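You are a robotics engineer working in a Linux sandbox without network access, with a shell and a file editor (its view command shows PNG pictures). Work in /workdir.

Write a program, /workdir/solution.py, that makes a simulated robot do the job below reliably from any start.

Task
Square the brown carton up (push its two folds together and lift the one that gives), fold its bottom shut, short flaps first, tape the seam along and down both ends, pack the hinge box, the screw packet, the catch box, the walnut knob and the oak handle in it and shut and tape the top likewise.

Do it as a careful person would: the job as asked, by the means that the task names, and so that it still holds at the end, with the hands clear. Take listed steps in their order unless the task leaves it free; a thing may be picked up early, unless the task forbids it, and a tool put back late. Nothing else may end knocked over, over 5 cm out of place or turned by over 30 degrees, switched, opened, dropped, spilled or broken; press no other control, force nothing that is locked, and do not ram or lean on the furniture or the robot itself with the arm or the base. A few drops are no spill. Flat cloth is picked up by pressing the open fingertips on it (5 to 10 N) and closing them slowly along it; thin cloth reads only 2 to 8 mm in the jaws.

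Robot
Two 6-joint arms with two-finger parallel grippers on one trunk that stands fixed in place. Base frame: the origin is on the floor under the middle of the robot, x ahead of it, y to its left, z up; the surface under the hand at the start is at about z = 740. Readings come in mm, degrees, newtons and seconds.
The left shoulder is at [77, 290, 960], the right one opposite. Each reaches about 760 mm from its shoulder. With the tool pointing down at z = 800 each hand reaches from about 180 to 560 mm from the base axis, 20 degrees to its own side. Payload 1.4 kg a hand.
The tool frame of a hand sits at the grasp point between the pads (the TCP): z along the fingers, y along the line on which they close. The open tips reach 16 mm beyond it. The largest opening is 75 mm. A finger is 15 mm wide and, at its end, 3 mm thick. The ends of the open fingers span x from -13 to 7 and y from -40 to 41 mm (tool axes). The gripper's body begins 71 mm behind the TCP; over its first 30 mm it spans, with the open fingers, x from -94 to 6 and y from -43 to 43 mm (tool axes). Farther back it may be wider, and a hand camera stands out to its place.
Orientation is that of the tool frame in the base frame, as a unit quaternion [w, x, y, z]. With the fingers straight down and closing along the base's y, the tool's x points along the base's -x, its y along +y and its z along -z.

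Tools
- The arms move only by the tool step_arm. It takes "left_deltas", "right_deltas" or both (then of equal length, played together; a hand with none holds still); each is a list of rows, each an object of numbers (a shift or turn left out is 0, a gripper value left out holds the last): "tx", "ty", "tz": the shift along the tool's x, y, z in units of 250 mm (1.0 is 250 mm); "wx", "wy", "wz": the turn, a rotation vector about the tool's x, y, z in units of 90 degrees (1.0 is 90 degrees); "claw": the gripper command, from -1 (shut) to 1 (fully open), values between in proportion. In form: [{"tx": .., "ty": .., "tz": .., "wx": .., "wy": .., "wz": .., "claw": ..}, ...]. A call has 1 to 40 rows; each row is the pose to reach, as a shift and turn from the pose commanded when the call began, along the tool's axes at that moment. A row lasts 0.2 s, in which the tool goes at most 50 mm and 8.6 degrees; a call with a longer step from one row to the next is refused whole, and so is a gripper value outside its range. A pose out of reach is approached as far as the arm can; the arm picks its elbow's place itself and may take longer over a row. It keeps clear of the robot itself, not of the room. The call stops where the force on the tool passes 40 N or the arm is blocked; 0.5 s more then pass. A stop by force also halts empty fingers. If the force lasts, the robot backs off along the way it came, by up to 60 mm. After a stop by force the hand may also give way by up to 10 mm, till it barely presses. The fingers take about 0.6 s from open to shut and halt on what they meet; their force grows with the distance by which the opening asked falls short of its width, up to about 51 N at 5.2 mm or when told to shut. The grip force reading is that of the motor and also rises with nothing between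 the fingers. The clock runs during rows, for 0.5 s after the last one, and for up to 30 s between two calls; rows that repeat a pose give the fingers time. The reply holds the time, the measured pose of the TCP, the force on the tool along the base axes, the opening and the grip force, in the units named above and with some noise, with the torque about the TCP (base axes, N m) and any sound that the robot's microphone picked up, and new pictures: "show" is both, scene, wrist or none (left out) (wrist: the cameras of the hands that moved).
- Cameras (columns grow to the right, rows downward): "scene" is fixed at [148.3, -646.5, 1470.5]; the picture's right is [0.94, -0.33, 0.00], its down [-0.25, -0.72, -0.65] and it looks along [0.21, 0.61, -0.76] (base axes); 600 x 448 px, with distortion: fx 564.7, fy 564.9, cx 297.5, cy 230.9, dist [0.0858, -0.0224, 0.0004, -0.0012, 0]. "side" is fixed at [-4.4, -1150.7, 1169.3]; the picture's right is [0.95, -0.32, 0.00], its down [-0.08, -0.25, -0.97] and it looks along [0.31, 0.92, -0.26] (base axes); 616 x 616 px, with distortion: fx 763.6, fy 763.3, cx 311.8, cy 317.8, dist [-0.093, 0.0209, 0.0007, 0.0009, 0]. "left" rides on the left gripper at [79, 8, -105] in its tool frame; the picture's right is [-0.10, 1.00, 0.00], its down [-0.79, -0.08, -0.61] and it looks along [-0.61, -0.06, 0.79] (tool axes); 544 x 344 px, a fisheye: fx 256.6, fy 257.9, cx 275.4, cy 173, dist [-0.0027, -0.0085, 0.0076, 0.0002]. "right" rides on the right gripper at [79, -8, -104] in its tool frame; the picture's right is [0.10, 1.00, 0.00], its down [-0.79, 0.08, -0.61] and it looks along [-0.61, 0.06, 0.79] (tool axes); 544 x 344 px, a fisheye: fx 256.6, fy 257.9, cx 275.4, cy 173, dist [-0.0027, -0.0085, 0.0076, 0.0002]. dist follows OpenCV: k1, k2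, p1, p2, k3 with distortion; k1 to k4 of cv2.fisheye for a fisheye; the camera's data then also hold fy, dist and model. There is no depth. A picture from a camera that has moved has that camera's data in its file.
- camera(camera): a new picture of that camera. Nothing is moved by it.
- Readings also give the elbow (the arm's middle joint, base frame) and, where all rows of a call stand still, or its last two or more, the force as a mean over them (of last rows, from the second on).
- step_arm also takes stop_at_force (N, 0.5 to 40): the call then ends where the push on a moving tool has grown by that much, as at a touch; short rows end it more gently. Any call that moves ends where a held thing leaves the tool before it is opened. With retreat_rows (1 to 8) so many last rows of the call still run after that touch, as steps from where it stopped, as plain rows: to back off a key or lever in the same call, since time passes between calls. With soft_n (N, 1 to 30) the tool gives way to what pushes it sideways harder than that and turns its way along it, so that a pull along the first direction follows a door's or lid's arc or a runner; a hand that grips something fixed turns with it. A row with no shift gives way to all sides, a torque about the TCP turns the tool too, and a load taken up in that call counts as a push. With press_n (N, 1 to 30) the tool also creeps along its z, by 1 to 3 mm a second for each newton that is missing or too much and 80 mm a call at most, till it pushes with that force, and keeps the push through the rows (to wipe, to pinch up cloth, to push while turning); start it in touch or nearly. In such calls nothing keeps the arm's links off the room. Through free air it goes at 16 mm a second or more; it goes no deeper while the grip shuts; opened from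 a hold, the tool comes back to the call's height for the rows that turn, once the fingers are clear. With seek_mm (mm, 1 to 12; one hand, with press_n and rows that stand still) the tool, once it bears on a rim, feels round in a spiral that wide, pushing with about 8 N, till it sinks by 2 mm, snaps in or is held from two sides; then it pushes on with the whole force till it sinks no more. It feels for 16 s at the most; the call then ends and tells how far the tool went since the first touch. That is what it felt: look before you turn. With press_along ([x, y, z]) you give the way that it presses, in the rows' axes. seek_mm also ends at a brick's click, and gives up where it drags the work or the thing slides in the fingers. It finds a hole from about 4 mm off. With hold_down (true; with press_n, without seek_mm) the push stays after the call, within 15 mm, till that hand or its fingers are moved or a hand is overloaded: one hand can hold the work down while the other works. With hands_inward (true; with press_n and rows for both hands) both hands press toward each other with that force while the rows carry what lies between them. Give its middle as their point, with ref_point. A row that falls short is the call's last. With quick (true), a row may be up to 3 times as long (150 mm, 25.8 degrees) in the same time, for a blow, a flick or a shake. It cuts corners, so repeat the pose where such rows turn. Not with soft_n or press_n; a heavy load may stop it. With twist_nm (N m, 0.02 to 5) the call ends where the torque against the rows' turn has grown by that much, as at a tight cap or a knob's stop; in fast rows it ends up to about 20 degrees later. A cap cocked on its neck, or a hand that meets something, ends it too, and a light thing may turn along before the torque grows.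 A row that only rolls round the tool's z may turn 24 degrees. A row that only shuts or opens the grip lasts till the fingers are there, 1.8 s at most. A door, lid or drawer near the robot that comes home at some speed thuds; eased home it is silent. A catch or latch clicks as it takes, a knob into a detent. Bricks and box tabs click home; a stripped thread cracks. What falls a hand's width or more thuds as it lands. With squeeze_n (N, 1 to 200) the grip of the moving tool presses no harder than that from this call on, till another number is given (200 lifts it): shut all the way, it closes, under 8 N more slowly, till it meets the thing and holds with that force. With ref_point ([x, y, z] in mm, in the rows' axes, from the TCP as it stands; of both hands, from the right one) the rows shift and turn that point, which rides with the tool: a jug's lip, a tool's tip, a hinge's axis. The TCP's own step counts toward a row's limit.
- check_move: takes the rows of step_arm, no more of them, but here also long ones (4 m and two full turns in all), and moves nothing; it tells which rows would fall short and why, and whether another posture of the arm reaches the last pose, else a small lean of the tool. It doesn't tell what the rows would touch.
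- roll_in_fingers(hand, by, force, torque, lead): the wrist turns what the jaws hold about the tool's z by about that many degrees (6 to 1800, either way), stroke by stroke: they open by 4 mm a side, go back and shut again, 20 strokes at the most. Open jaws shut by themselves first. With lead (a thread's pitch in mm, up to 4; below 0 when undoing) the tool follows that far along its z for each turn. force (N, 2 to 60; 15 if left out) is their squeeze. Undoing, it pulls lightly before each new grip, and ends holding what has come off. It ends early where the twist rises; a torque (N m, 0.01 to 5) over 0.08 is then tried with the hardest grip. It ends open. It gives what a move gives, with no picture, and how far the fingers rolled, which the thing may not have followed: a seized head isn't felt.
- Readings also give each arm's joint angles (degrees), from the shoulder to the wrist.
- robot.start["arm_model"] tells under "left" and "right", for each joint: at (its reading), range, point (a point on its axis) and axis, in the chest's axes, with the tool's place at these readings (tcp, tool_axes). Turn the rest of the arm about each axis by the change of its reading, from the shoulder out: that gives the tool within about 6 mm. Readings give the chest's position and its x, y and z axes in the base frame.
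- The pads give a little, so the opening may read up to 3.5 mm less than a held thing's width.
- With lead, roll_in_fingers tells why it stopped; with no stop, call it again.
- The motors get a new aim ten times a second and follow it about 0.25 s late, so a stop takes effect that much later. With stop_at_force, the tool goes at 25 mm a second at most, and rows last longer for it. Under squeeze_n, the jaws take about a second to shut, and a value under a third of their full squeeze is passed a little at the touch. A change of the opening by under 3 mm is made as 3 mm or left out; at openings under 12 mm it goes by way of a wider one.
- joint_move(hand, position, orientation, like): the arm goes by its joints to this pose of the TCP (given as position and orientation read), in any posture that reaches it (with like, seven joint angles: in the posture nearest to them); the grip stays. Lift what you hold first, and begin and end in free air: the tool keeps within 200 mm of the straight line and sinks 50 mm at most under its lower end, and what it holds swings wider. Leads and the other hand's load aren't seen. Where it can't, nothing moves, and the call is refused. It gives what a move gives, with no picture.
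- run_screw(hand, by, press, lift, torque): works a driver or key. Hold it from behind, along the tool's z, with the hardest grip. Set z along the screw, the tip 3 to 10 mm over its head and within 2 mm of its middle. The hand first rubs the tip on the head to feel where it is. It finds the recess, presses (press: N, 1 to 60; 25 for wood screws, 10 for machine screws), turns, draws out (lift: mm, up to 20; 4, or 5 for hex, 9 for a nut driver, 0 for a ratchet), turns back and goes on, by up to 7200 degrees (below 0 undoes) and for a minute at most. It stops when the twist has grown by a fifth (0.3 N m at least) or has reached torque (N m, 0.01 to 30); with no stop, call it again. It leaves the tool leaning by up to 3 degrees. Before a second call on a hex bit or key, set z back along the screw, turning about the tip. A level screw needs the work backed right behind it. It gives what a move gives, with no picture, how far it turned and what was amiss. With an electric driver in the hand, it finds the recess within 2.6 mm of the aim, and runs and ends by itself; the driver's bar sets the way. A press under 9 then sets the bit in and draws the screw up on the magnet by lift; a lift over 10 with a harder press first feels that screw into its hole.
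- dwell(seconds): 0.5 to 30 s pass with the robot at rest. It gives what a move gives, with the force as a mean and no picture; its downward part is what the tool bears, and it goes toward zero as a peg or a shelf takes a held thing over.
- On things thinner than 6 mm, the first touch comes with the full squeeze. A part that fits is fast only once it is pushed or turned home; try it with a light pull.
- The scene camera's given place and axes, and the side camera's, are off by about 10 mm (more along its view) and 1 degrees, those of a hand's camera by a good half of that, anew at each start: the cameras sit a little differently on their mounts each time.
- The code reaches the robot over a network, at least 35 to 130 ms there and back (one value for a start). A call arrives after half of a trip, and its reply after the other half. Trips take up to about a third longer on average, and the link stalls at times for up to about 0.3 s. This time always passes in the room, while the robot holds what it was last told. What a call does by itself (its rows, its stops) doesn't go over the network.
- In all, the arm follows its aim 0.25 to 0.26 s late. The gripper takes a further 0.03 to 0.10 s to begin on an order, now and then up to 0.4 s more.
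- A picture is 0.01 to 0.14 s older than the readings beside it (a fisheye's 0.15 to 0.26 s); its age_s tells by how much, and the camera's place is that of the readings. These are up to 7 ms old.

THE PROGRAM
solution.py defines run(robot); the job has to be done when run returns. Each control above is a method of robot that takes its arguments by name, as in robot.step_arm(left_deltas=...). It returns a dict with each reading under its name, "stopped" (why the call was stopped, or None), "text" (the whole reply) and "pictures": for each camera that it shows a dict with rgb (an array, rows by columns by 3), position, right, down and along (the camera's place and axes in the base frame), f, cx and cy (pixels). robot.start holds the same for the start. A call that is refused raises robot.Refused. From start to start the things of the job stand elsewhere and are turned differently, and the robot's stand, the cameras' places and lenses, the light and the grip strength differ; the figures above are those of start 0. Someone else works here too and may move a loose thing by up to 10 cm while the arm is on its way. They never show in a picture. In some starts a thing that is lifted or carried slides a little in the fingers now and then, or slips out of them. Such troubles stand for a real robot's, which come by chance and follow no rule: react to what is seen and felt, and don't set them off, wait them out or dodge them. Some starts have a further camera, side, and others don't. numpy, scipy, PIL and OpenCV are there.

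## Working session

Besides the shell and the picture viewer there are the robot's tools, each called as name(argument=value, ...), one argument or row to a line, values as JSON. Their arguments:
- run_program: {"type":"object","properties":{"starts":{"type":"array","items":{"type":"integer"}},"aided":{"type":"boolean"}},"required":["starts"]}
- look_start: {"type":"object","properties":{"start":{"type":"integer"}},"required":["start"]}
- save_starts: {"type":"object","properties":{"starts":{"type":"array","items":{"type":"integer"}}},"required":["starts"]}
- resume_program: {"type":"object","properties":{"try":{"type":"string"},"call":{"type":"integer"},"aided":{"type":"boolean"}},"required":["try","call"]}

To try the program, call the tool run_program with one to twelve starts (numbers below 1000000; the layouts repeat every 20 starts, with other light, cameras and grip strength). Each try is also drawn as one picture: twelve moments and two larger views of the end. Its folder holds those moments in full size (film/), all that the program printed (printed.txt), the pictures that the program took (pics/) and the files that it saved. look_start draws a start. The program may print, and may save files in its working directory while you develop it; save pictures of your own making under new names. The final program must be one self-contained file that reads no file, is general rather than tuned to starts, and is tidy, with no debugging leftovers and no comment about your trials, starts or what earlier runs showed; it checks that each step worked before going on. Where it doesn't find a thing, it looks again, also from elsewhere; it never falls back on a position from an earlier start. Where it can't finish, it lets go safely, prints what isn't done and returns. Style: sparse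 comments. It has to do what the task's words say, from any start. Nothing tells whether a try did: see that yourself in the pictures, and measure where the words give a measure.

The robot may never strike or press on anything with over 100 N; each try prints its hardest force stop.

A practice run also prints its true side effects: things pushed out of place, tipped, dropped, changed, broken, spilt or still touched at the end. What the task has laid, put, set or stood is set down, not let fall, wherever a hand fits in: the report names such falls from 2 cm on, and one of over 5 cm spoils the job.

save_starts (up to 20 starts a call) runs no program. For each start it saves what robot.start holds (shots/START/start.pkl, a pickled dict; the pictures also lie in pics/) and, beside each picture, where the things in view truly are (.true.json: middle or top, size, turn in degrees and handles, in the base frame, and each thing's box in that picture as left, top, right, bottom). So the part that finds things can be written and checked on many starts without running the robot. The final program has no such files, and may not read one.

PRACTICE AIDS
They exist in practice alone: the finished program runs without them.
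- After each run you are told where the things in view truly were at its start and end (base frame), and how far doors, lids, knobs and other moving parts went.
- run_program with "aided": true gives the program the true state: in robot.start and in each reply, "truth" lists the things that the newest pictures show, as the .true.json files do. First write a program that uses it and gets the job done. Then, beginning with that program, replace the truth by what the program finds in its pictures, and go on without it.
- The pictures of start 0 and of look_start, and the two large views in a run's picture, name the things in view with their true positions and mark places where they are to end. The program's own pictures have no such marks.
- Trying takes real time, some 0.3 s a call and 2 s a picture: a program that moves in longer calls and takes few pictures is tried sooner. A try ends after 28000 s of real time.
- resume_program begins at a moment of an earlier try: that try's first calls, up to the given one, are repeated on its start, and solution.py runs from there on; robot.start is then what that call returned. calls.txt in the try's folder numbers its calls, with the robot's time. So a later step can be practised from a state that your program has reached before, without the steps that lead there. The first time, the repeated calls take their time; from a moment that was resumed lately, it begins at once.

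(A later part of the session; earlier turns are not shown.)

```bash
cd /workdir; cat src/80_job.py
```

```text
# ---------------------------------------------------------------- the job

NEAR_RISE = 32


class Job:
    def __init__(self, robot):
        self.rig = Rig(robot)
        self.survey = Survey(self.rig)
        self.gun_home = self.gun_grip = self.taken_at = None
        self.taped, self.freshly_taped, self.wariness = set(), False, 0
        self.unpacked = list(FITTINGS)

    @property
    def box(self):
        return Box(*self.survey.box[:3], 0 if self.survey.form.lying else self.survey.form.rim)

    def spare(self, paths, *touched, load=None, other=None, also=()):
        solids = [*self.rig.obstacles("table", *touched), solid(0 * Z, -2e3, 2e3, -2e3, 2e3, -500, -14), *also]
        return min(self.rig.ease(hand, aim, solids, load, other) for hand, path in paths.items() for aim in path)

    def choose(self, options, spare, enough=12):
        """The first option with enough room to spare, else the roomiest. A step that has failed asks for more."""
        best = None
        for option in options:
            room = spare(option)
            if room >= enough + self.wariness:
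                return option, room
            if best is None or room > best[1]:
                best = option, room
        return best

    def approach(self, **aims):
        self.rig.travel(**aims)
        self.survey.confirm_carton()

    def first_look(self):
        self.survey.calibrate()
        self.survey.find_gun()
        self.survey.find_fittings()

    # ------------------------------------------------------------ where to work

    def room_to_work(self, box):
        """Room to spare in all that is still to be done to the box where it stands."""
        rig, load = self.rig, WORK_GRIP.load
        room = min(self.spare(both(box.short, (-35, 52, 20), (38, -36), (11, -36, 17)), "carton"),
                   self.spare(both(box.long, (90, 52), (23, 6)), "carton"))
        if room < -10:
            return room
        gun = [box.roll(WORK_GRIP, *step) for step in ((130, -45, 90), (-116, 5, 35), (-108, -46, NEAR_RISE), (-108, -46, 62))]
        sides = rim_of(placed(box, block(-95, 95, -65, 65, 20, 20)), 5)
        room = min(room, self.spare({"right": gun}, "carton", "gun", load=load),
                   distances(sides, rig.obstacles("table", "carton", "board")).min() - 30,
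                   distances(sides - 16 * Z, rig.obstacles("table", "carton")).min())
        for hold, step, margin in ((box.straddle(5), (45, 17, 74), 0), (box.hold(0, 48, 4), (-30, 15, 52), 0),
                                   (box.hold(45, 8, 4), (-107, -5, 34), 18)):
            centres, radii = rig.spheres("right", rig.posture("right", box.roll(WORK_GRIP, *step)), 22, load)
            room = min(room, self.spare({"left": [hold]}, "carton", other=(centres, radii + margin)))
        if box.rim == UPRIGHT.rim and self.unpacked:
            packing = [box.inside(*step) for step in ((58, -13, -58, 19), (-57, -13, -65, -5), (-15, -13, 105, 20))]
            room = min(room, self.spare({"left": packing}, "carton"))
        return room

    def workplace(self, form):
        spots = [Box(x, y, yaw, form.rim) for x in range(370, 460, 20) for y in range(-180, -10, 20) for yaw in (-44, -48)]
        box, room = self.choose(spots, self.room_to_work, np.inf)
        LOG("workplace", box, room)
        return box

    def cramped(self):
        room = self.room_to_work(self.box)
        LOG("room to work", room)
        return room < 4 and room < self.room_to_work(self.workplace(self.survey.form)) - 8

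    def move_box(self):
        goal, raised = self.workplace(self.survey.form), np.flatnonzero(abs(self.survey.box[4:]) < 15)
        if len(raised) and len(self.unpacked) == len(FITTINGS):
            self.drag(goal, raised)
        else:
            self.carry(goal, goal.rim - 22)

    def drag(self, goal, flaps):
        """Pull the empty box along the table by one of its flaps."""
        rig, stations = self.rig, [Box(*between) for between in np.linspace(self.box, goal, 5)]

        def spare(option):
            hand, *hold = option
            return self.spare({hand: [box.by_flap(*hold, up, 50) for box in stations for up in (35, 95)]}, "carton")

        (hand, *hold), room = self.choose(itertools.product(HANDS, flaps, (0, 180), (15, 35)), spare, 25)
        LOG("drag", hand, *hold, room)
        self.survey.park(HANDS[hand == "left"])
        self.approach(**{hand: stations[0].by_flap(*hold, 95, 50)})
        rig.glide(**{hand: stations[0].by_flap(*hold, opening=50)})
        if rig.grip(hand, 0, 25) < 1:
            raise Failed("the flap is not between the fingers")
        rig.glide(step=8, **{hand: [box.by_flap(*hold) for box in stations]})
        rig.grip(hand, 50)
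        rig.glide(**{hand: goal.by_flap(*hold, 95, 50)})
        self.survey.find_box(self.survey.form, np.r_[goal[:3], self.survey.box[3:]])

    def carry(self, goal, height):
        self.bear(self.box._replace(rim=height), goal._replace(rim=height),
                  [(0, 25, 40), (0, 0, 15), (0, 0), (0, 0, 0, 6), (0, 12, 0, 6)],
                  [(0, 12, 0, 6), (0, -1, 0, 6), (0, 0), (0, 15, 40)])
        self.survey.find_box(self.survey.form, np.r_[goal[:3], self.survey.box[3:]])

    def bear(self, box, goal, taking, leaving):
        """Take the box by its end walls between both hands, bring it to a goal and leave it there."""
        stations = [Box(*between) for between in np.linspace(box, goal, 4)[1:-1]]
        steps = [*itertools.product([box], taking), *itertools.product(stations, leaving[:1]),
                 *itertools.product([goal], leaving)]
        stances = sorted(itertools.product((60, 75, 45, 30), range(-60, 61, 15)),
                         key=lambda stance: abs(stance[0] - 60) + abs(stance[1]))

        def core(place):
            return bounds(place, self.survey.form.shape(np.r_[place[:3], 0, np.maximum(self.survey.box[4:], 0)]), -12)

        def spare(hand, stance):
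            return min(self.spare({hand: [place.end(hand, stance, *step)]}, "carton", also=[core(place)])
                       for place, step in steps)

        chosen = {hand: self.choose(stances, functools.partial(spare, hand), 6)[0] for hand in HANDS}
        LOG("bear", *[(stance, round(spare(hand, stance))) for hand, stance in chosen.items()])
        first, *rest = ({hand: place.end(hand, chosen[hand], *step) for hand in HANDS} for place, step in steps)
        self.approach(**first)
        for aims in rest:
            self.rig.glide(step=7, **aims)

    # ------------------------------------------------------------ squaring up

    def room_to_square(self, flat, *without):
        left, right = Fold("left", flat), Fold("right", flat)
        poses = {"left": [left.outside(18, 0), left.outside(18, 50), left.squeeze(0, 28)],
                 "right": [right.outside(18, 0), right.outside(18, 50), right.squeeze(0, 28), right.squeeze(90, 5),
                           right.squeeze(138, 0, 6, 36, 108, 10)]}
        swept = rim_of(placed(flat, block(-125, 224, -114, 114, 4, 4)[4:5]), 8)
        room = distances(swept, self.rig.obstacles("table", "carton", *without)).min() - 5
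        pinch = Box(*flat, 0).pinch(-20, -102, 132, 45, 35, 60)
        return room if room < 0 else min(room, self.spare(poses, "carton", *without),
                                         self.spare({"left": [pinch, pinch.backed(50)]}, "carton") - 8)

    def squaring_place(self, *without):
        """The nearest place with room to square the carton even if it is slid a little amiss."""
        spots = [vec(x, y, yaw) for x in range(360, 450, 20) for y in range(-190, -50, 20) for yaw in range(-104, -70, 8)]

        def spare(spot):
            room = self.room_to_square(spot, *without)
            return room - 50 if room < 0 else min(room, self.room_to_square(spot + (14, 0, -4), *without) + 10)

        return self.choose(sorted(spots, key=lambda spot: norm((spot - self.survey.flat) * (1, 1, 2))), spare, 13)

    def place_flat(self):
        self.survey.find_flat()
        for least in (6, -2, -2):
            LOG("room to square", self.room_to_square(self.survey.flat))
            if self.room_to_square(self.survey.flat) >= least:
                break
            self.slide_flat()

    def slide_flat(self):
        """Slide the flat carton between both hands to where they have room to square it."""
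        rig, flat = self.rig, self.survey.flat
        goal, room = self.squaring_place()
        if room < 6 and room < self.squaring_place("gun")[1] - 3:
            self.shift_gun(self.survey.gun + np.r_[110 * heading(self.survey.wall[2])[0], 0])
            goal, room = self.squaring_place()
        LOG("flat goal", goal, room)
        stances = sorted(itertools.product((30, 15, 42, 0, -15), range(-45, 46, 15), (0, -40, 40, -80, 80)),
                         key=lambda stance: abs(stance[0] - 30) + abs(stance[1]) + abs(stance[2]))

        def spare(fold):
            return self.spare({fold.hand: [fold.outside(14, 0), fold.outside(14, 50),
                                           fold._replace(flat=goal).outside(14, 0)]}, "carton")

        folds = [self.choose([Fold(hand, flat, 2, *stance) for stance in stances], spare, 10) for hand in HANDS]
        LOG("stances", [(*fold[3:], round(room)) for fold, room in folds])
        folds = self.reach_folds([fold for fold, _ in folds], 14)
        self.squeeze(folds, (0, 0), (0, 6))
        rig.glide(step=8, **{fold.hand: [fold._replace(flat=spot).squeeze(0, 6) for spot in np.linspace(flat, goal, 5)]
                             + [fold._replace(flat=goal).outside(*step) for step in ((8, 3), (14, 50))] for fold in folds})
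        rig.room["carton"], self.survey.flat = [bounds(goal, flat_shape(goal))], goal
        self.survey.find_flat()

    def reach_folds(self, folds, gap):
        self.approach(**{fold.hand: fold.outside(gap, 50) for fold in folds})
        felt = self.rig.settle(**{fold.hand: fold.outside(gap, 4) for fold in folds})
        folds = [fold._replace(floor=felt[fold.hand].point[2] - TABLE) for fold in folds]
        LOG("floor", *[fold.floor for fold in folds], *self.rig.force.values(), *self.rig.opening.values())
        if max(fold.floor for fold in folds) > 10:
            raise Failed("the fingertips did not reach the table beside the carton")
        self.rig.glide(step=5, **{fold.hand: fold.outside(gap - 4, 2 - SIDE[fold.hand]) for fold in folds})
        return folds

    def squeeze(self, folds, *steps):
        """Gives the way from the left fingertips to the right ones, in the carton's axes."""
        self.rig.glide(step=6, spin=2, **{fold.hand: [fold.squeeze(*step) for step in steps] for fold in folds})
        return (self.rig.where("right").point - self.rig.where("left").point) @ turn(Z, folds[0].flat[2])

    def lift_fold(self, folds, up):
        """Push the folds together, `up` mm over the table, and lift. Pushed off its crease, a fold stays locked."""
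        before = self.squeeze(folds, (0, 0, up), (0, 10, up))
        PEEK("push", up, before, self.rig.where("right").point[2] - TABLE - folds[1].floor, *self.rig.force.values())
        for force, rise in ((18, 1), (25, 4), (30, 8)):
            if before[0] < 308:
                return False
            before = self.squeeze(folds, (0, force, up + rise))
            PEEK("push", force, before, *self.rig.force.values())
        rising = (0, 29, up + 13), (8, 22), (12, 19), (17, 16), (23, 14), (30, 12)
        after = self.squeeze(folds, *rising)
        PEEK("thirty", norm(before) - norm(after), after, *self.rig.force.values())
        if 4 < norm(before) - norm(after) < 20:
            return True
        self.squeeze(folds, (15, 10), (0, 6))
        return False

    def unlock(self):
        """Get the flat carton's fold to give; gives the steps that raise it farther."""
        for up in (4.5, 6.5, 2.5, 8, 5):
            self.place_flat()
            folds = self.reach_folds([Fold(hand, self.survey.flat) for hand in HANDS], 18)
            if self.lift_fold(folds, up):
                return folds, [(angle, 410 / angle) for angle in (40, 50, 60, 70, 80, 86)]
            self.back_off()
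        raise Failed("the carton's fold did not give")

    def regain_fold(self):
        """Set a steep finger against a fold that has sprung part of the way back; gives the steps that raise it."""
        skew = self.survey.box[3]
        flat, start = np.r_[self.box.at(HALF_WIDTH * heading(skew)[0][1], 0, 0)[:2], self.box.yaw], 90 + skew
        folds = self.reach_folds([Fold(hand, flat) for hand in HANDS], 18)
        self.squeeze(folds, *((angle, 0, -6, 0, 145, 0, 24) for angle in (4, start)))
        return folds, [*((angle, min(410 / angle, 18), -6, 0, 130, 0, 24) for angle in np.linspace(start, 86, 9)), (86, 5, -3)]

    def raise_wall(self, folds, steps):
        """A jolt that stops the hands leaves the wall resting on the finger, so they go on from there."""
        for _ in range(3):
            try:
                return self.squeeze(folds, *steps)
            except Failed:
                height = self.rig.where("right").point[2] - TABLE
                steps = [step for step in steps if 2 * HALF_WIDTH * heading(step[0])[0][1] > height - 12] or steps[-1:]
        self.squeeze(folds, (40, 4), (20, 4), (0, 0), (0, 0, 3, 0, 150))
        raise Failed("the carton's wall could not be raised")

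    def square(self):
        """Raise the end wall, then bend it well past upright so that it springs back square."""
        rig = self.rig
        folds, rising = self.regain_fold() if self.survey.form else self.unlock()
        left, right = folds
        self.survey.expect(SLEEVE, np.r_[left.flat, -5, np.zeros(4)])
        self.raise_wall(folds, rising)
        self.squeeze(folds, *((86, 4, 3, opening, 130, 1) for opening in (12, 24, 36)),
                     (88, 4, 3, 36, 120, 2), (92, 4, 3, 36, 108, 5), (100, 3, 4, 36, 106, 9))
        PEEK("cradle", rig.force["right"])
        rig.glide(step=25, left=[left.outside(25, 20), left.outside(60, 80), left._replace(across=-40).outside(125, 120)])
        rig.glide(step=6, right=[right.squeeze(angle, 0, 6, 36, 108, 10) for angle in (110, 120, 130, 138)])
        rig.wait(6)
        PEEK("over", rig.force["right"])
        rig.glide(step=8, right=[*(right.squeeze(angle, 0, 6, 36, 108, 3) for angle in range(130, 80, -10)),
                                 right.squeeze(76, 0, 18, 36, 112), right.aim(150, 190, opening=36)])
        self.survey.find_box()

    def back_off(self):
        """Draw both hands back and up, or else away from the robot and from each other."""
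        rig = self.rig
        for hand in HANDS:
            here, other = rig.where(hand), rig.other_arm(hand)
            back = -here.axes[:, 2]
            shifts = 40 * back + 45 * Z, 70 * back, 50 * Z, 25 * back, vec(40, 0, 40), vec(0, 40 * SIDE[hand], 40), 0 * Z

            def spare(shift):
                return min(rig.ease(hand, here.moved(share * shift), rig.room["body"], rig.load[hand], other)
< truncated lines 278-510 >
...d roll it up over the edge."""
        self.rig.travel(right=self.box.roll(WORK_GRIP, 150, -20, 90, across=-30))
        for push in (-6, -8, -10):
            self.roll((130, -46, 90), step=15)
            self.roll((110, -46, 90, push))
            TAPE(self, "press")
            if self.roller()[0] < 92:
                raise Failed("the carton gave way to the gun")
            if "rip" in self.roll((110, -30, 90, push), (110, -5, 88, push + 2)):
                break
        else:
            raise Failed("the tape's end did not stick")
        for up in range(10, 40, 6):
            TAPE(self, "wall")
            self.roll((107, up, 84, -2.5))
            if self.roller()[0] < 99 and self.roller()[2] > 9:
                break
        self.roll((92, max(up, 18), 80, -2, 1), (80, 17, 77, -2, 7), (55, 17, 74, -2, 12))
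        TAPE(self, "top")
        if self.roller()[0] > 72 or abs(self.roller()[2] - 15) > 9:
            raise Failed("the gun's roller did not come up onto the seam")

    def run_tape(self):
        """Roll along the seam and over the near edge, the left hand changing its hold while the gun stands."""
        rig, box = self.rig, self.box
        rig.glide(step=20, left=[box.straddle(3, along=-36), box.straddle(30, along=-45, across=20),
                                 box.hold(-30, 60, 35, swing=35), box.hold(0, 48, 25)])
        rig.glide(step=8, left=box.hold(0, 48, 4, 14))
        steer = 0
        for along in (25, -6, -37, -68):
            steer -= 0.7 * self.roller()[1]
            self.roll((along, 15, 60 + along / 4, -2, 10, steer), step=10)
            LOG("seam", self.roller(), steer)
        TAPE(self, "passed")
        rig.glide(step=10, left=[box.hold(0, 48, 25), box.hold(45, 8, 25), box.hold(45, 8, 4, 14),
                                 box.hold(45, 8, 4, 18, push=-2.5)])
        self.roll((-95, 12, 38, -2, 6, steer / 2), step=6)
        for along in range(-104, -150, -5):
            self.roll((along, 5, 35, 0, 2), step=6)
            if self.roller()[2] < 6:
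                break

    def finish_tape(self):
        """Roll down the near wall, then tilt the gun till its blade cuts."""
        box = self.box
        self.roll((-108, -2, 34, 1, 2), (-108, -8, NEAR_RISE, 4, 2), (-108, -12, NEAR_RISE, 7, 2),
                  (-108, -41, NEAR_RISE, 7, 2), step=6)
        TAPE(self, "down")
        for rise in (60, 66, 72, 77):
            if "snap" in self.roll((-108, -42, rise, 6, 2)):
                break
        self.survey.box[4:], self.freshly_taped = 90, True
        self.roll((-140, -42, 55))
        self.rig.glide(step=25, left=[box.hold(45, 25, 30), box.hold(-10, 150, 80, swing=25)])
        self.roll((-130, 50, 60), (60, 50, 70, 0, 0, -80), step=25)

    def low_way(self, gun):
        """Level poses just over the table, from where the gun lies to where it can be stood up by the box."""
        def way(spot):
            yaw, x, y = spot
            goal = x, y, gun[2] + wrap(self.box.yaw + yaw - gun[2]), 0
            return [WORK_GRIP.aim(state, 46) for state in np.linspace(gun, goal, 9)]

        spots = itertools.product((195, 170, 150, 130), (335, 310), range(-400, -561, -20))
        spot, room = self.choose(spots, lambda spot: self.spare({"right": way(spot)[1:]}, "gun", load=WORK_GRIP.load), 15)
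        LOG("low way", spot, room)
        return way(spot) if room > 5 else way(spot)[:1]

    def tape(self):
        rig = self.rig
        self.take_gun(WORK_GRIP)
        rig.glide(right=self.low_way(self.survey.gun))
        self.hold_flaps_down()
        self.start_tape()
        self.run_tape()
        self.finish_tape()
        place = self.gun_place(self.gun_home, taking_poses)
        way = self.low_way(place)
        rig.travel(right=way[-1])
        rig.glide(right=way[::-1])
        self.lay_gun(place)

    def smooth_end(self):
        """Wipe a loose end of tape down the near wall while the other hand backs the box."""
        box, stance = self.box, (60, 0)
        self.approach(left=box.end("left", stance, 0, 60, 10), right=box.end("right", stance, -10, 10, 45))
        self.rig.glide(step=8, right=[box.end("right", stance, -10, -25, gap) for gap in (20, 0)])
        strokes = (15, 6, 0), (-8, 6, 0), (-10, 0, 3), (-55, 0, 3), (-55, 0, 0), (-30, 40, 0)
        self.rig.glide(step=6, left=[box.end("left", stance, 0, *stroke) for stroke in strokes],
                       right=[box.end("right", stance, -10, -25, gap * (gap > 10), force) for _, gap, force in strokes])

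    def check_tape(self):
        survey = self.survey
        survey.find_box()
        seam, near_end = survey.tape_seen(self.box)
        if seam and not near_end:
            self.smooth_end()
            survey.find_box()
            seam, near_end = survey.tape_seen(self.box)
        if seam and near_end and min(survey.box[4:]) > 55:
            self.taped.add(survey.form)
            survey.box[4:] = 90
        self.freshly_taped = False

    # ------------------------------------------------------------ packing

    def grasp_of(self, fitting, state):
        """The fingertips' aim, how far the jaws have to be turned off the fitting's sides, and the room to spare."""
        width, (yaws, height, beyond) = fitting.size[1], fitting.holds(state[2])
        az = azimuth(placed(state, 0 * Z) - SHOULDER["left"])

        def aim(option):
            yaw, tilt, sway, askew = option
            point = placed(state, (max(state[3], 0) + height) * Z)
            point -= (not askew) * fitting.lead * heading(yaw)[0]
            return Aim(point, turn(heading(yaw + askew)[0], sway) @ lean(yaw + askew, tilt),
                       min(width + 26 - abs(sway) / 4 + abs(askew), 75)).backed(-beyond)

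        def spare(option):
            path = {"left": [aim(option), aim(option).backed(45).moved(25 * Z)]}
            reach = self.spare(path, "board", *(other.name for other in FITTINGS))
            return reach - 50 if reach < 8 else min(reach, self.spare(path, fitting.name, "board") + 5)

        options = sorted(itertools.product(yaws, range(-12, 61, 8), range(-18, 19, 6), range(-28, 29, 14)), key=lambda option:
                         abs(vec(wrap(option[0] - az), option[1] - fitting.tilt, *option[2:])) @ (0.05, 1, 3, 10))
        option, room = self.choose(options, spare, 8)
        LOG("grasp", fitting.name, vec(*option), room)
        return aim(option), option[3], room

    def find_next(self):
        """A fitting that fell from over the open box and is nowhere round it lies inside."""
        fitting = self.unpacked[0]
        self.survey.park("right")
        if found := self.survey.find_again(fitting):
            self.unpacked[0] = found
        elif (abs(self.box.local(self.survey.last_seen[fitting.name])[:2]) < (HALF_LENGTH + 30, HALF_WIDTH + 30)).all():
            self.unpacked.pop(0)

    def pick(self, fitting):
        """Take a fitting up and give its corners in tool axes. One that is held askew is only turned where it lies."""
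        rig, survey, (_, width, height) = self.rig, self.survey, fitting.size
        state = survey.fittings.pop(fitting)
        rig.travel(left=self.grasp_of(fitting, state)[0].backed(45).moved(25 * Z)._replace(opening=75))
        state = survey.confirm_fitting(fitting, state)
        grasp, askew, _ = self.grasp_of(fitting, state)
        rig.glide(left=[grasp.backed(35), grasp])
        held = rig.grip("left", 0, 15)
        LOG("held", held, rig.force["left"])
        if not 10 < held < max(width, height) + 8 + abs(askew):
            raise Failed(f"the {fitting.name} is not between the fingers")
        if askew:
            az = azimuth(grasp.point - SHOULDER["left"])
            angle = wrap(az + 90 - azimuth(grasp.axes[:, 1]))
            turned = grasp._replace(axes=turn(Z, angle) @ grasp.axes, opening=0).moved(-12 * heading(az)[0])
            rig.glide(left=[grasp._replace(opening=0).moved(6 * Z), turned.moved(6 * Z), turned])
            rig.release("left", grasp.opening)
            rig.glide(left=rig.last["left"].backed(45).moved(25 * Z))
            return None
        del rig.room[fitting.name]
        corners = (fitting.shape(state).reshape(-1, 3) - grasp.tcp) @ grasp.axes
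        cover = np.array([[x * (fitting.size[0] - width) / 2, 0, 15, width / 2 + 8] for x in (-1, 0, 1)])
        rig.load["left"], self.taken_at = Load(held, 1, 15 * Z, cover), grasp._replace(opening=0)
        rig.glide(step=20, left=self.taken_at.backed(30).moved(50 * Z))
        return corners

    def pack(self):
        """Pack the next fitting that has room round it for the fingers."""
        rig, box, seen = self.rig, self.box, self.survey.fittings
        fitting = self.choose(filter(seen.__contains__, self.unpacked), lambda it: self.grasp_of(it, seen[it])[2], 4)[0]
        self.unpacked.sort(key=fitting.__ne__)

        def inside(*place):
            aims = {sway: box.inside(*place, sway, fitting.tilt) for sway in range(max(fitting.along // 4, -12), 45)}
            return aims[max(aims, key=lambda sway: min(rig.ease("left", aims[sway], rig.room["body"]), 20) - sway / 3)]

        self.survey.park("right")
        if (corners := self.pick(fitting)) is None:
            return
        slot = vec(fitting.along, fitting.across, 8 - box.rim)
        place = slot + 20 * Z
        for _ in range(2):
            aim = inside(*place)
            spots = box.local(aim.point + corners @ aim.axes.T)
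            place += slot - (spots[:, 0].mean(), slot[1], spots[:, 2].min())
        way = [inside(-15, -13, 112), inside(0.3 * place[0] - 5, 0.5 * place[1] - 6, 45),
               aim.moved(box.at(*place) - aim.point + 40 * Z)]
        self.approach(left=way[0])
        try:
            rig.glide(step=15, left=way[1:])
            for down in (16, 24, 30, 35, 40):
                rig.glide(step=5, left=way[2].moved(-down * Z))
                LOG("lower", down, box.local(rig.where("left", 0 * Z).point) - place, rig.force["left"])
                if rig.force["left"][2] > 6:
                    break
            rig.release("left", rig.opening["left"] + 10)
        except Slipped:
            pass
        finally:
            rig.glide(step=20, left=[aim._replace(opening=rig.asked["left"]) for aim in way[::-1]])
        self.unpacked.remove(fitting)
        self.taken_at = None
        self.survey.find_box()
        ITEMS(self)

    # ------------------------------------------------------------ the whole job

    def next_step(self):
        """What the things' state, as last seen, calls for: a name and an action."""
        survey = self.survey
        if "board" not in self.rig.room:
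            return "look round", self.first_look
        if survey.lost:
            return "find the carton again", self.recover
        if survey.gun[3]:
            return self.turning_step(rolling_poses) or ("right the tape gun", self.right_gun)
        if survey.form is None or survey.form == SLEEVE and survey.box[3] < -22:
            return "square the carton", self.square
        end = "top" if INVERTED in self.taped else "bottom"
        if self.freshly_taped:
            return f"check the {end} tape", self.check_tape
        if survey.form.lying:
            return f"turn the {end} up", self.upend
        if survey.form == INVERTED and end == "top":
            return "tip the carton over", self.tip_over
        if survey.form in self.taped:
            if norm(survey.gun[:2] - self.gun_home[:2]) > 20 or abs(wrap(survey.gun[2] - self.gun_home[2])) > 10:
                return "put the tape gun back", functools.partial(self.shift_gun, self.gun_home)
            return None
        if self.cramped():
            return f"make room at the {end}", self.move_box
        if end == "top" and self.unpacked:
            fitting = self.unpacked[0]
            if fitting not in survey.fittings:
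                return f"find the {fitting.name}", self.find_next
            return f"pack the {fitting.name}", self.pack
        if min(survey.box[5::2]) < 40:
            return f"fold the short {end} flaps", self.fold_short_flaps
        if min(survey.box[4::2]) < 33:
            return f"fold the long {end} flaps", self.fold_long_flaps
        return self.turning_step(taking_poses) or (f"tape the {end}", self.tape)

    def turning_step(self, poses):
        place = self.gun_place(self.survey.gun, poses)
        return place is not self.survey.gun and ("turn the tape gun", functools.partial(self.shift_gun, place))

    def let_go(self):
        """Put back whatever is held and draw the hands back."""
        rig, taken_at = self.rig, self.taken_at
        if rig.load["right"]:
            self.back_off()
            self.survey.park("left")
            rig.travel(right=self.gun_grip.aim(self.survey.gun, 90))
            self.lay_gun(self.survey.gun)
        if taken_at and rig.load["left"]:
            rig.travel(left=taken_at.backed(30).moved(50 * Z))
            rig.glide(step=8, left=taken_at)
        if taken_at:
            self.survey.last_seen[self.unpacked[0].name], self.taken_at = placed(rig.where("left").point, 0 * Z), None
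        for hand in HANDS:
            if rig.load[hand] or rig.opening[hand] > rig.asked[hand] + 1.5:
                rig.release(hand, min(rig.opening[hand] + 20, 75))
        self.back_off()

    def recover(self):
        self.let_go()
        self.survey.identify()
        if "gun" not in self.rig.room:
            self.survey.find_gun()

    def work(self):
        survey, tries, failures = self.survey, collections.Counter(), collections.Counter()
        while step := self.next_step():
            name, action = step
            tries[name] += 1
            if tries[name] > 25 or failures[name] > 6:
                raise Failed(f"could not {name}")
            MARK(self, name)
            before, self.wariness = {survey.form: survey.box}, 5 * failures[name]
            try:
                action()
            except (Failed, ValueError) as failure:
                FAIL(name, failure)
                failures[name] += 1
                survey.lost = survey.lost or {**before, survey.form: survey.box}
        for hand in HANDS:
            survey.park(hand)

    def left_to_do(self):
        parts = {"square the carton": self.survey.form is None,
                 "shut and tape the bottom": INVERTED not in self.taped,
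                 **{f"pack the {fitting.name}": True for fitting in self.unpacked},
                 "shut and tape the top": UPRIGHT not in self.taped}
        return [part for part, undone in parts.items() if undone] or ["put the tape gun back and clear the hands"]


def run(robot):
    job = Job(robot)
    try:
        job.work()
    except Exception as failure:
        print(f"Stopped: {failure}. Not done: {', '.join(job.left_to_do())}.")
        with contextlib.suppress(Failed):
            job.let_go()
    else:
        print("The carton is packed and taped.")
```

```bash
cd /workdir; sed -n 95,175p runs/117_start143/log.txt | cut -c1-260
```

```text
238 ## turn the top up 890
238 workplace Box(x=430, y=-100, yaw=-44, rim=99) 22.23
238 pinch (55, 35, -20) 35.41
243 still there 0.67 0.28
245 pinched 9.60 [-0.6 -1.2  4.1]
246 in line 3.00 [ 0.4 -1.4 -0.5]
247 hang 3.00 [-1.3  1.4 -1.8]
248 down 3.00 [-1.5 -0.3  7. ]
255 box [ 423.3 -110.1  -43.9    2.1   -3.5   -2.1   -8.3    0.8] 0.98  
255 room to work 19.93
255 ## pack the hinge box 949
255 grasp hinge box [47.5 20.   0.   0. ] 31.76
256 grasp hinge box [47.5 20.   0.   0. ] 31.76
258 close [417.3 316.5  48.2   9.3] 0.99 1.00 
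258 grasp hinge box [48.2 20.   0.   0. ] 32.39
260 held 27.60 [ 1.4 -0.8  1.6]
265 still there 0.19 0.38
267 lower 16 [ 0.3 -4.  28.7] [-2.1  3.2  3.2]
268 lower 24 [-0.2 -4.4 25.1] [-2.1  2.7  9.4]
275 box [ 318.1 -212.8  -57.7    2.1    0.4   -1.6   13.7    1.1] 0.94  
275 room to work -17.29
275 workplace Box(x=430, y=-100, yaw=-44, rim=99) 22.23
275 ## make room at the top 1014
275 workplace Box(x=430, y=-100, yaw=-44, rim=99) 22.23
275 bear ((60, 0), 11) ((60, 0), 9)
282 still there 0.77 0.76
297 box [ 421.1 -111.4  -45.     2.1   -2.5   -0.9   12.8    1. ] 0.97  
297 room to work 19.69
297 ## pack the screw packet 1096
297 grasp screw packet [57.9 20.   0.   0. ] 40.61
298 grasp screw packet [57.9 20.   0.   0. ] 40.61
300 close [496.3 265.3  59.2   9.5] 0.87 0.90 
300 grasp screw packet [59.2 20.   0.   0. ] 38.30
302 held 39.30 [-0.9  0.  -0.1]
307 still there 0.79 0.46
309 lower 16 [-3. 13. 39.] [-1.  -2.8 14.7]
316 box [ 427.4 -105.8  -46.2    2.8    0.2    1.7   10.5    1.4] 0.99  
316 room to work 17.77
316 ## pack the catch box 1169
316 grasp catch box [52.5 12.   0.   0. ] 25.91
317 grasp catch box [52.5 12.   0.   0. ] 25.91
319 close [434.8 181.8  52.2   5.9] 0.89 0.91 
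319 grasp catch box [52.2 12.   0.   0. ] 27.15
321 held 31.20 [-0.6  0.6 -0.2]
326 still there 0.85 0.66
328 lower 16 [ 7.9 11.2 46.6] [-6.3  0.9 22.6]
335 box [ 429.2 -105.9  -46.2    2.3   -0.5    2.1   10.     0.3] 0.98  
335 room to work 17.13
335 ## pack the walnut knob 1232
335 grasp walnut knob [-18.   4.   0.   0.] 43.49
336 grasp walnut knob [-18.   4.   0.   0.] 43.49
338 close [346.4 224.3   6.   16. ] 0.81 1.00 
338 grasp walnut knob [-18.   4.   0.   0.] 44.03
340 held 36.90 [0.  0.  0.1]
345 still there 0.88 0.69
347 lower 16 [-0.  -0.1 25.9] [-1.4  2.1  0.1]
348 lower 24 [-1.3  0.3 16.2] [ 1.4 -0.6  1.1]
349 lower 30 [-0.3 -0.2 11. ] [1.3 0.  0. ]
350 lower 35 [-0.2 -1.2  8.2] [ 0.6 -2.   3.5]
351 lower 40 [ 0.3 -3.9  7.6] [ 0.9 -1.4  7.9]
358 box [ 429.2 -106.   -46.2    2.4   -0.4    1.7   10.2    0.3] 0.98  
358 room to work 17.07
358 ## pack the oak handle 1302
358 grasp oak handle [330.3  20.    0.    0. ] 32.28
359 grasp oak handle [330.3  20.    0.    0. ] 32.28
361 close [339.6 125.7 149.7   8.8] 0.97 0.96 
361 grasp oak handle [329.7  20.    0.    0. ] 32.57
363 held 17.70 [-0.4 -1.  -0.2]
368 still there 0.84 0.49
370 lower 16 [ 2.7 12.  40.8] [-4.8  1.6 14.2]
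377 box [ 432.6 -107.2  -46.7    2.5   -0.7    1.8   13.4    0.6] 0.98  
377 room to work 13.35
377 ## fold the short top flaps 1357
384 still there 0.90 0.90
385 ready [-0.7 -0.3  0.3] [-2.6 -1.  -0.1]
386   > stopped in row 16 (right hand): the force on the tool passed its limit at 48 N (the readings are from after the stop); the commanded pose is now the measured one
386 FAILED fold the short top flaps a move ended early: stopped in row 16 (right hand): the force on the tool passed its limit at 48 N (the readings are from after the stop); the commanded pose is now the measured one [('fold_short_flaps', 1769), ('glide', 734
386 failed [[-0.2, -0.8, -0.4], [0.05, 0.01, -0.02], [0.3, -2.4, 5.1], [0.11, 0.24, -0.03]]
386 ## find the carton again 1382
400 identify (99, False, array([ 430., -102.,  -48.,    2.,   -2.,   -3.,   15.,    2.]), 0.98)  
400 room to work 6.77
```

```bash
cd /workdir; cat src/60_survey.py
```

```text
# ---------------------------------------------------------------- finding things

def around(view, faces):
    return cv2.dilate(silhouette(view.lens, view.pose, faces), np.ones((5, 5), np.uint8)) > 0


def cues_of(views, kind, ignoring=()):
    cues = [view.cue(kind) for view in views]
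    for view, cue in zip(views, cues):
        for faces in ignoring:
            cue[around(view, faces)] = np.nan
    return cues


def refine(shape, state, spread, views, cues):
    state = search(shape, state, views, cues, 12, 3, range(-9, 10, 3), 8)[0]
    return fit(shape, state, spread, views, cues, (6, 4, 3, 3))


def find_wall(views, carton, placard, nearest=520):
    """A point of the wall along the table's left end and the table's direction, from the light strip round its top."""
    grid = np.stack(np.meshgrid(np.arange(0, 1000, 4.0), np.arange(-800, 800, 4.0), [TABLE]), -1)[:, :, 0]
    cues = cues_of(views, "card", [flat_shape(carton), placard_shape(placard)])
    layers = np.array([sample(cue, project(view.lens, view.pose, grid), np.nan) for view, cue in zip(views, cues)])
    seen = np.isfinite(layers)
    ridges = [cv2.morphologyEx(np.nan_to_num(layer, nan=1), cv2.MORPH_TOPHAT, np.ones((7, 7))) for layer in layers]
    ridge = (ridges * seen).sum(axis=0) / np.maximum(seen.sum(axis=0), 2)
    middle = placed(carton, 65 * X)
    spots, weights = grid[ridge > 0.05] - middle, np.minimum(ridge[ridge > 0.05], 0.25)

    def strongest(direction, least, most):
        votes, bins = np.histogram(spots @ direction, np.arange(least - 20, most, 4), weights=weights)
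        votes = np.convolve(votes, [-1, -1, -1, 0, 2, 2, 2, 0, -1, -1, -1], "valid")
        return votes.max(), bins[votes.argmax() + 5] + 7

    yaw = max(placard[2] + np.arange(-11, 11, 0.5), key=lambda yaw: strongest(-heading(yaw)[1], 90, 450)[0]
              + strongest(-heading(yaw)[0], nearest, 850)[0])
    votes, distance = strongest(-heading(yaw)[0], nearest, 850)
    return np.r_[(middle - heading(yaw)[0] * (distance if votes > 35 else nearest))[:2], yaw]


def share_on(masks, views, points):
    """The share of the points that fall on a mask in at least one view."""
    return np.max([sample(np.float32(mask), project(view.lens, view.pose, points))
                   for view, mask in zip(views, masks)], axis=0).mean()


def match_gun(views, near, span, rolls):
    """The gun's likeliest state, how much of its blue outline agrees, and whether enough is seen to be sure."""
    blue, orange, matches = cues_of(views, "blue"), cues_of(views, "orange"), [(0, None, 0, False)]
    bluish = [cv2.dilate(np.uint8(cue > 0.4), np.ones((9, 9), np.uint8)) for cue in blue]
    for roll in rolls:
        for turns in np.array_split(range(0, 360, 8), 2 if roll else 3):
            state, contrast = search(gun_shape, np.r_[near[:2], 0, roll], views, blue, span, 8, turns)
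            if contrast < 0.35:
                continue
            state[:3], agreement = refine(lambda place: gun_shape([*place, roll]), state[:3], (20, 20, 10), views, blue)
            tape = search(roll_shape, state, views, orange, 6, 6)[1]
            spine = on_gun(state, np.linspace((-140, -17, 29), (40, -17, 29), 7))
            seen = (2 * share_on(bluish, views, spine[:4]) + share_on([view.clear for view in views], views, spine[4:])) / 3
            sure = seen > 0.9 and (agreement > max(0.5, 0.9 - tape) and tape > 0.2 or agreement > 0.8 and roll == 0)
            matches.append(((agreement + tape) * seen, state, agreement, sure))
    LOG("gun", *[f"{a.round()} {b:.2f} {_:.2f} {c}" for _, a, b, c in sorted(matches[1:], key=lambda m: -m[0])[:2]], WHERE("blue tape gun"))
    return max(matches, key=lambda match: match[0])[1:]


class Survey:
    """Finds the things on the table and keeps the rig's obstacles up to date."""

    def __init__(self, rig):
        self.rig = rig
        self.camera = {hand: rig.look(hand, rig.robot.start["pictures"][hand]).place for hand in HANDS}
        self.flat = self.placard = self.wall = self.gun = self.form = self.box = self.lost = self.doubted = None
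        self.fittings, self.last_seen = {}, {}

    @property
    def carton(self):
        return self.form.shape(self.box) if self.form else flat_shape(self.flat)

    def outlooks(self, hand, target, ranges, ahead, room=25):
        """Postures from which the hand's camera looks down on a target, `ahead` mm beyond the fingertips."""
        rig, found, camera = self.rig, [], self.camera[hand]
        solids, other, az = rig.obstacles(), rig.other_arm(hand), azimuth(target - SHOULDER[hand])
        sight = (vec(ahead, 0, TIP) - camera) / norm(vec(ahead, 0, TIP) - camera)
        for distance, swing, tilt, roll in itertools.product(ranges, range(-100, 101, 25), (-30, -15, 0, 15, 35, 55),
                                                             (-90, -45, 0, 45, 90)):
            R = lean(az + swing, tilt, roll)
            q = rig.posture(hand, Aim(target, R, 75, at=camera + distance * sight))
            if (R @ sight)[2] < -0.5 and joint_margin(q) > 9 and rig.clearance(hand, q, 75, solids, other=other) > room:
                found.append((q, R @ sight))
        return found

    def visit(self, hand, q):
        self.rig.travel(**{hand: self.rig.aim_at(hand, q, 75)})
        return self.rig.look(hand)

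    def overlook(self, hand, target, count=1, ranges=(300, 380), way=-Z):
        """Pictures of a target from a near outlook along a way, then from others with a different line of sight."""
        options, views, sights = self.outlooks(hand, target, ranges, 40), [], []
        for _ in range(count if options else 0):
            here = self.rig.joints[hand]
            q, sight = min(options, key=lambda option: norm((option[0] - here) * vec(1, 1, 1, 0.7, 0.7, 0.5))
                           - 400 * option[1] @ way - 300 * min([0.45] + [norm(option[1] - old) for old in sights]))
            sights.append(sight)
            views.append(self.visit(hand, q))
        return views

    def park(self, hand):
        q = vec(-10, -8, 108, 70, 0, 0) if hand == "left" else vec(-60, -8, 108, 70, 0, 0)
        self.rig.travel(**{hand: self.rig.aim_at(hand, q, 75)})

    def calibrate(self):
        """Find the flat carton, and from its outline in many postures the errors of the arms and cameras."""
        rig = self.rig
        rig.calibration.values[:] = 0
        views = [rig.look(name) for name in ("scene", "right", "left")]
        cues = cues_of(views, "card")
        guess, contrast = search(flat_shape, (380, -120, -90), views[:2], cues[:2], 300, 20, range(-90, 90, 8))
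        if contrast < 0.3:
            raise Failed("the flat carton was not found")
        starts = [search(flat_shape, guess, [view], [cue], 70, 7, range(-12, 13, 3), 8)[0]
                  for view, cue in zip(views, cues)]
        self.flat = fit(flat_shape, guess, (50, 50, 20), views, cues, (12, 12, 10, 8, 6, 4, 3), 24, starts, True)[0]
        self.map_room(views)
        for hand, idle in (HANDS, HANDS[::-1]):
            self.park(idle)
            views += [rig.look(idle), rig.look("scene")]
            middle = placed(self.flat, 65 * X)
            visited = [views[0].joints[hand]]
            for ahead, count in ((0, 3), (45, 5)):
                options = [q for q, _ in self.outlooks(hand, middle, (260, 340), ahead, 45)]
                tour = []
                for _ in range(count):
                    tour.append(max(options, key=lambda q: min(norm((q - old) * vec(2, 1, 1, 1, 1, 0.6))
                                                               for old in visited + tour)))
                visited += tour
                views += [self.visit(hand, q) for q in sorted(tour, key=lambda q: q[5] if ahead else -q[5])]
            rig.calibration.mount[hand] = find_mount([view for view in views if view.name == hand])
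        for view in views:
            view.mask_robot()
        self.flat, agreement = fit(flat_shape, self.flat, (50, 50, 20), views, cues_of(views, "card"),
                                   (24, 20, 16, 12, 9, 6, 4, 3, 3), 24, calibrate=True)
        LOG("calibrated", self.flat, agreement, rig.calibration.values[[3, 4, 5, 15, 16, 17]], TRUE())
        rig.last = dict.fromkeys(HANDS)
        if agreement < 0.72:
            raise Failed("the pictures of the flat carton do not agree")
        self.map_room(views)

    def map_room(self, views):
        cues = cues_of(views, "white", [self.carton])
        guess = np.r_[placed(self.flat, vec(65, 230, 0))[:2], self.flat[2]]
        placard = search(placard_shape, guess, views[:7], cues[:7], 210, 14, range(-40, 41, 4), 10)[0]
        self.placard = fit(placard_shape, placard, (20, 20, 5), views, cues, count=24)[0]
        self.wall = find_wall(views, self.flat, self.placard)
        LOG("room", self.placard, self.wall)
        self.rig.room.update(placard=[solid(self.placard, -212, 212, 0, 150, -20, 284, -20)],
                             wall=[solid(self.wall, -500, 0, -900, 900, 0, 900),
                                   solid([*self.placard[:2], self.wall[2]], -900, 900, 200, 600, 0, 900)],
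                             carton=[bounds(self.flat, self.carton)])

    def card_cues(self, views):
        """The carton's colour where the bare table lies behind it."""
        others = [fitting.shape(state) for fitting, state in self.fittings.items()]
        if "gun" in self.rig.room:
            others.append(on_gun(self.gun, np.vstack([drum(30, 12, 56, 0, 58), block(30, 154, -63, 0, 0, 58)])))
        cues = cues_of(views, "card", [placard_shape(self.placard), *others])
        left_end = (placed(self.wall, 25 * X) - placed(self.placard, 0 * Z)) @ heading(self.wall[2])[0]
        top = np.array([[[x, y, 0], [x + 100, y, 0], [x + 100, y + 100, 0], [x, y + 100, 0]]
                        for x in left_end + np.arange(0, 1100, 100) for y in range(-490, 100, 100)])
        for view, cue in zip(views, cues):
            cue[silhouette(view.lens, view.pose, placed([*self.placard[:2], self.wall[2]], top)) == 0] = np.nan
        return cues

    def all_views(self, target, count=1):
        views = [view for hand in HANDS[::-1] for view in self.overlook(hand, target, count, (330, 400))]
        return views + [self.rig.look("scene")]

    def find_flat(self, views=None):
        for count in (1, 2):
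            views = views or self.all_views(placed(self.flat, 65 * X), count)
            cues = self.card_cues(views)
            state = search(flat_shape, self.flat, views, cues, 130, 10, range(-40, 41, 4), 8)[0]
            state, agreement = refine(flat_shape, state, (20, 20, 10), views, cues)
            LOG("flat", state, agreement, TRUE())
            if agreement > 0.65:
                self.flat, self.form = state, None
                self.rig.room["carton"] = [bounds(state, self.carton)]
                return state
            views = None
        raise Failed("the flat carton was not found")

    def expect(self, form, state, margin=25):
        self.form, self.box = form, np.array(state, float)
        self.rig.room["carton"] = [bounds(self.box, self.carton, margin)]

    def match_box(self, form, guess, views, turns=32, span=130):
        """A flap taken to be folded is raised again where card is seen in its place."""
        cues = self.card_cues(views)

        def fitted(state, reaches):
            return fit(form.shape, state, np.r_[20, 20, 10, 8, np.where(state[4:] < 80, 12, 0.1)], views, cues, reaches, 16)

        state = search(form.shape, guess, views, cues, span, 10, range(-turns, turns + 1, 4), 6)[0]
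        state = fitted(state, (16, 14, 12, 9, 6, 4))[0]
        for angle, flap in itertools.product((0, 25, 50), range(4, 8)):
            if state[flap] > angle + 20 and (flap % 2 == 0 or min(state[4::2]) < 33):
                raised = np.where(np.arange(8) == flap, angle, state)
                values = np.concatenate([cue[silhouette(view.lens, view.pose, form.shape(raised)) > around(view, form.shape(state))]
                                         for view, cue in zip(views, cues)])
                if (values > 0.5).sum() > 2 * (values < 0.5).sum() + 60:
                    state = raised
        return fitted(state, (9, 6, 4, 3, 3))

    def identify(self):
        """Which of the ways in question the carton rests in, after a mishap. None stands for flat."""
        guesses = [(form, guess) for form, guess in self.lost.items() if form]
        if SLEEVE in self.lost and INVERTED not in self.lost:
            guesses += [(SLEEVE, np.r_[self.lost[SLEEVE][:3], skew, np.zeros(4)]) for skew in range(-75, 0, 17)]
        views = guesses and self.all_views(placed(np.mean([guess for _, guess in guesses], axis=0), 90 * Z), 2)
        matches = [(None, None, 0.55)]
        for span in (130, 280):
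            matches += [(form, *self.match_box(form, guess, views, 88, span)) for form, guess in guesses]
            form, state, agreement = max(matches, key=lambda match: match[2])
            if agreement > 0.7:
                break
        LOG("identify", *[(*form, state.round(), round(float(agreement), 2)) for form, state, agreement in matches[1:]], BOX(), TRUE())
        if form and state[3] > -84:
            self.expect(form, state, 4)
        elif form or None in self.lost:
            self.find_flat()
        else:
            raise Failed("the carton was not found")
        self.lost = None

    def confirm_carton(self):
        """With the hands about to touch it: is it still where it was seen?"""
        shape, state = (self.form.shape, self.box) if self.form else (flat_shape, self.flat)
        views = [self.rig.look(name) for name in (*HANDS, "scene")]
        cues = self.card_cues(views)
        here, anywhere = (search(shape, state, views, cues, span, 10, range(-turns, turns + 1, 6))[1]
                          for span, turns in ((10, 6), (110, 30)))
        LOG("still there", here, anywhere)
        if anywhere > max(here + 0.2, 0.35):
            raise Failed("the carton has been moved")

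    def tape_seen(self, box):
        """Whether a strip warmer than the card covers the seam and, if in sight, the far end; and the near end."""
        stations = vec(-126, -111, -75, -38, 0, 38, 75, 115)
        along, across = np.meshgrid(stations, (-12, 12, -44, 44), indexing="ij")
        spots = placed(box, np.stack([np.clip(along, -96, 96), across, box.rim - np.maximum(abs(along) - 96, 0)], -1))
        normals = np.where(abs(stations[:, None]) > 96, np.sign(stations[:, None]) * box.way(1, 0, 0), Z)
        warmer = np.full(len(stations), np.nan)
        for count in (1, 2):
            for hand, side in SIDE.items():
                for view in self.overlook(hand, box.at(-95 * side, 0, -20), count, (220, 280), box.way(side, 0, -0.45)):
                    warmth = np.where(view.clear, cv2.blur(view.tones[..., 0] - view.tones[..., 2], (3, 3)), np.nan)
                    values = sample(warmth, project(view.lens, view.pose, spots), np.nan)
                    sights = view.pose[0] - spots[:, 0]
                    facing = (sights * normals).sum(axis=1) > 0.3 * norm(sights)
                    step = values[:, :2].min(axis=1) - np.fmin(values[:, 2], values[:, 3])
                    warmer = np.fmax(warmer, np.where(facing, step, np.nan))
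            LOG("tape", 100 * warmer)
            taped = warmer > 0.12
            seen = taped[2:-1].sum() >= 4 and (taped[-1] or np.isnan(warmer[-1])), taped[:2].all()
            if all(seen):
                break
        return seen

    def find_box(self, form=None, guess=None):
        """Look at the squared carton from above with all cameras."""
        if form:
            self.expect(form, guess)
        views = []
        for count in (1, 2):
            views += self.all_views(placed(self.box, 90 * Z), count)
            state, agreement = self.match_box(self.form, self.box, views)
            LOG("box", state, agreement, BOX(), TRUE())
            if agreement > 0.68 - 0.07 * count:
                self.expect(self.form, state, 4)
                return
        raise Failed("the carton does not rest as it should")

    def find_gun(self):
        """Look for the tape gun to the right of the carton, or where it lay before, whichever way up."""
        right, back = heading(self.wall[2])
        first, rolls = (placed(self.flat, 65 * X) + 350 * right, [0]) if self.gun is None else (placed(self.gun, 0 * Z), GUN_RESTS)
        for shift in (0 * Z, 150 * back, -120 * back, 150 * right, -200 * right, 130 * (back - right), 150 * (back + right)):
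            target = first + shift
            for count in (1, 2, 2, 3):
                state, agreement, sure = match_gun(self.overlook("right", target, count), target, 200, rolls)
                if count > 1 and sure:
                    self.note_gun(state)
                    return
                if agreement < 0.35:
                    break
                target = placed(state, -60 * X)
        raise Failed("the tape gun was not found")

    def note_gun(self, state):
        self.gun, self.rig.room["gun"] = state, gun_solids(state)

    def find_fittings(self):
        """Look for all the fittings; they lie together to the left of the carton."""
        right, back = heading(self.wall[2])
        target = placed(self.flat, 65 * X) + 70 * back
        target += right * ((placed(self.wall, 240 * X) - target) @ right)
        for shift in (0 * Z, -50 * back, 110 * back, 130 * right):
            views = self.overlook("left", target + shift, 1, (360, 440))
            for fitting in sorted(FITTINGS, key=lambda fitting: fitting.cue == "orange"):
                if fitting not in self.fittings:
                    self.match_fitting([fitting], views, target, 260, 0.75)
            if self.fittings:
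                target = placed(np.median(list(self.fittings.values()), axis=0), 0 * Z)
            self.fittings = {fitting: state for fitting, state in self.fittings.items() if norm(state[:2] - target[:2]) < 220}
            if len(self.fittings) == len(FITTINGS):
                break
        self.last_seen = {fitting.name: target for fitting in FITTINGS}
        self.rig.room["board"] = [solid(state, -62, 62, -62, 62, 0, 8) for state in self.fittings.values()]

    def find_again(self, fitting):
        """Look round where a fitting was last, then straight at it; gives it as it now rests, or None."""
        for spot in self.last_seen[fitting.name] + 90 * np.array([0 * Z, Y, X, -X, -Y]):
            found = self.match_fitting(fitting.rests, self.overlook("left", spot, 2), spot, 180, 0.65)
            if found and norm(self.fittings[found][:2] - spot[:2]) > 50:
                spot = placed(self.fittings.pop(found), 0 * Z)
                found = self.match_fitting(fitting.rests, self.overlook("left", spot, 2), spot, 50, 0.65)
            if found:
                self.last_seen[fitting.name] = spot
                return found
        return None

    def confirm_fitting(self, fitting, expected):
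        """Its place as seen from just above, in the hand's shadow, unless a second search has found it where it was."""
        views = [self.rig.look("left")]
        views[0].even_out(expected[:2] - 130, expected[:2] + 130)
        cues = [cv2.morphologyEx(views[0].cue(fitting.cue, shaded=True), cv2.MORPH_CLOSE, np.ones((5, 5)))]
        state, contrast = search(fitting.shape, expected, views, cues, 18, 3, range(-12, 13, 4))
        state, agreement = refine(fitting.shape, state, (10, 10, 10, 2), views, cues)
        LOG("close", state, contrast, agreement, WHERE(fitting.name))
        if contrast < 0.3 or agreement < 0.7:
            state, before, self.doubted = expected, self.doubted, expected
            if before is None or norm(before[:2] - expected[:2]) > 12:
                raise Failed(f"the {fitting.name} is not under the hand")
        self.last_seen[fitting.name] = placed(state, 0 * Z)
        return state

    def match_fitting(self, rests, views, near, span, least):
        """Note and give the way of resting that suits the pictures best, if enough of its outline agrees."""
        known = [other.shape(state) for other, state in self.fittings.items()
                 if {other.cue, rests[0].cue} == {"orange", "oak"}]
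        matches = [(0, None, None)]
        for fitting in rests:
            cues = cues_of(views, fitting.cue, [self.carton, placard_shape(self.placard), *known])
            for _ in range(3):
                state, contrast = search(fitting.shape, np.r_[near[:2], 0, 7], views, cues, span, 6, fitting.turns)
                if contrast < 0.35:
                    break
                state, agreement = refine(fitting.shape, state, (10, 10, 10, 2 * len(views)), views, cues)
                LOG(fitting.name, state, contrast, agreement, WHERE(fitting.name))
                matches.append(((agreement + contrast / 2) * (agreement > least), fitting, state))
                if agreement > 0.75:
                    break
                for view, cue in zip(views, cues):
                    cue[around(view, fitting.shape(state))] = np.nan
        _, fitting, state = max(matches, key=lambda match: match[0])
        if fitting:
            self.fittings[fitting], self.rig.room[fitting.name] = state, [bounds(state, fitting.shape(state))]
        return fitting
```

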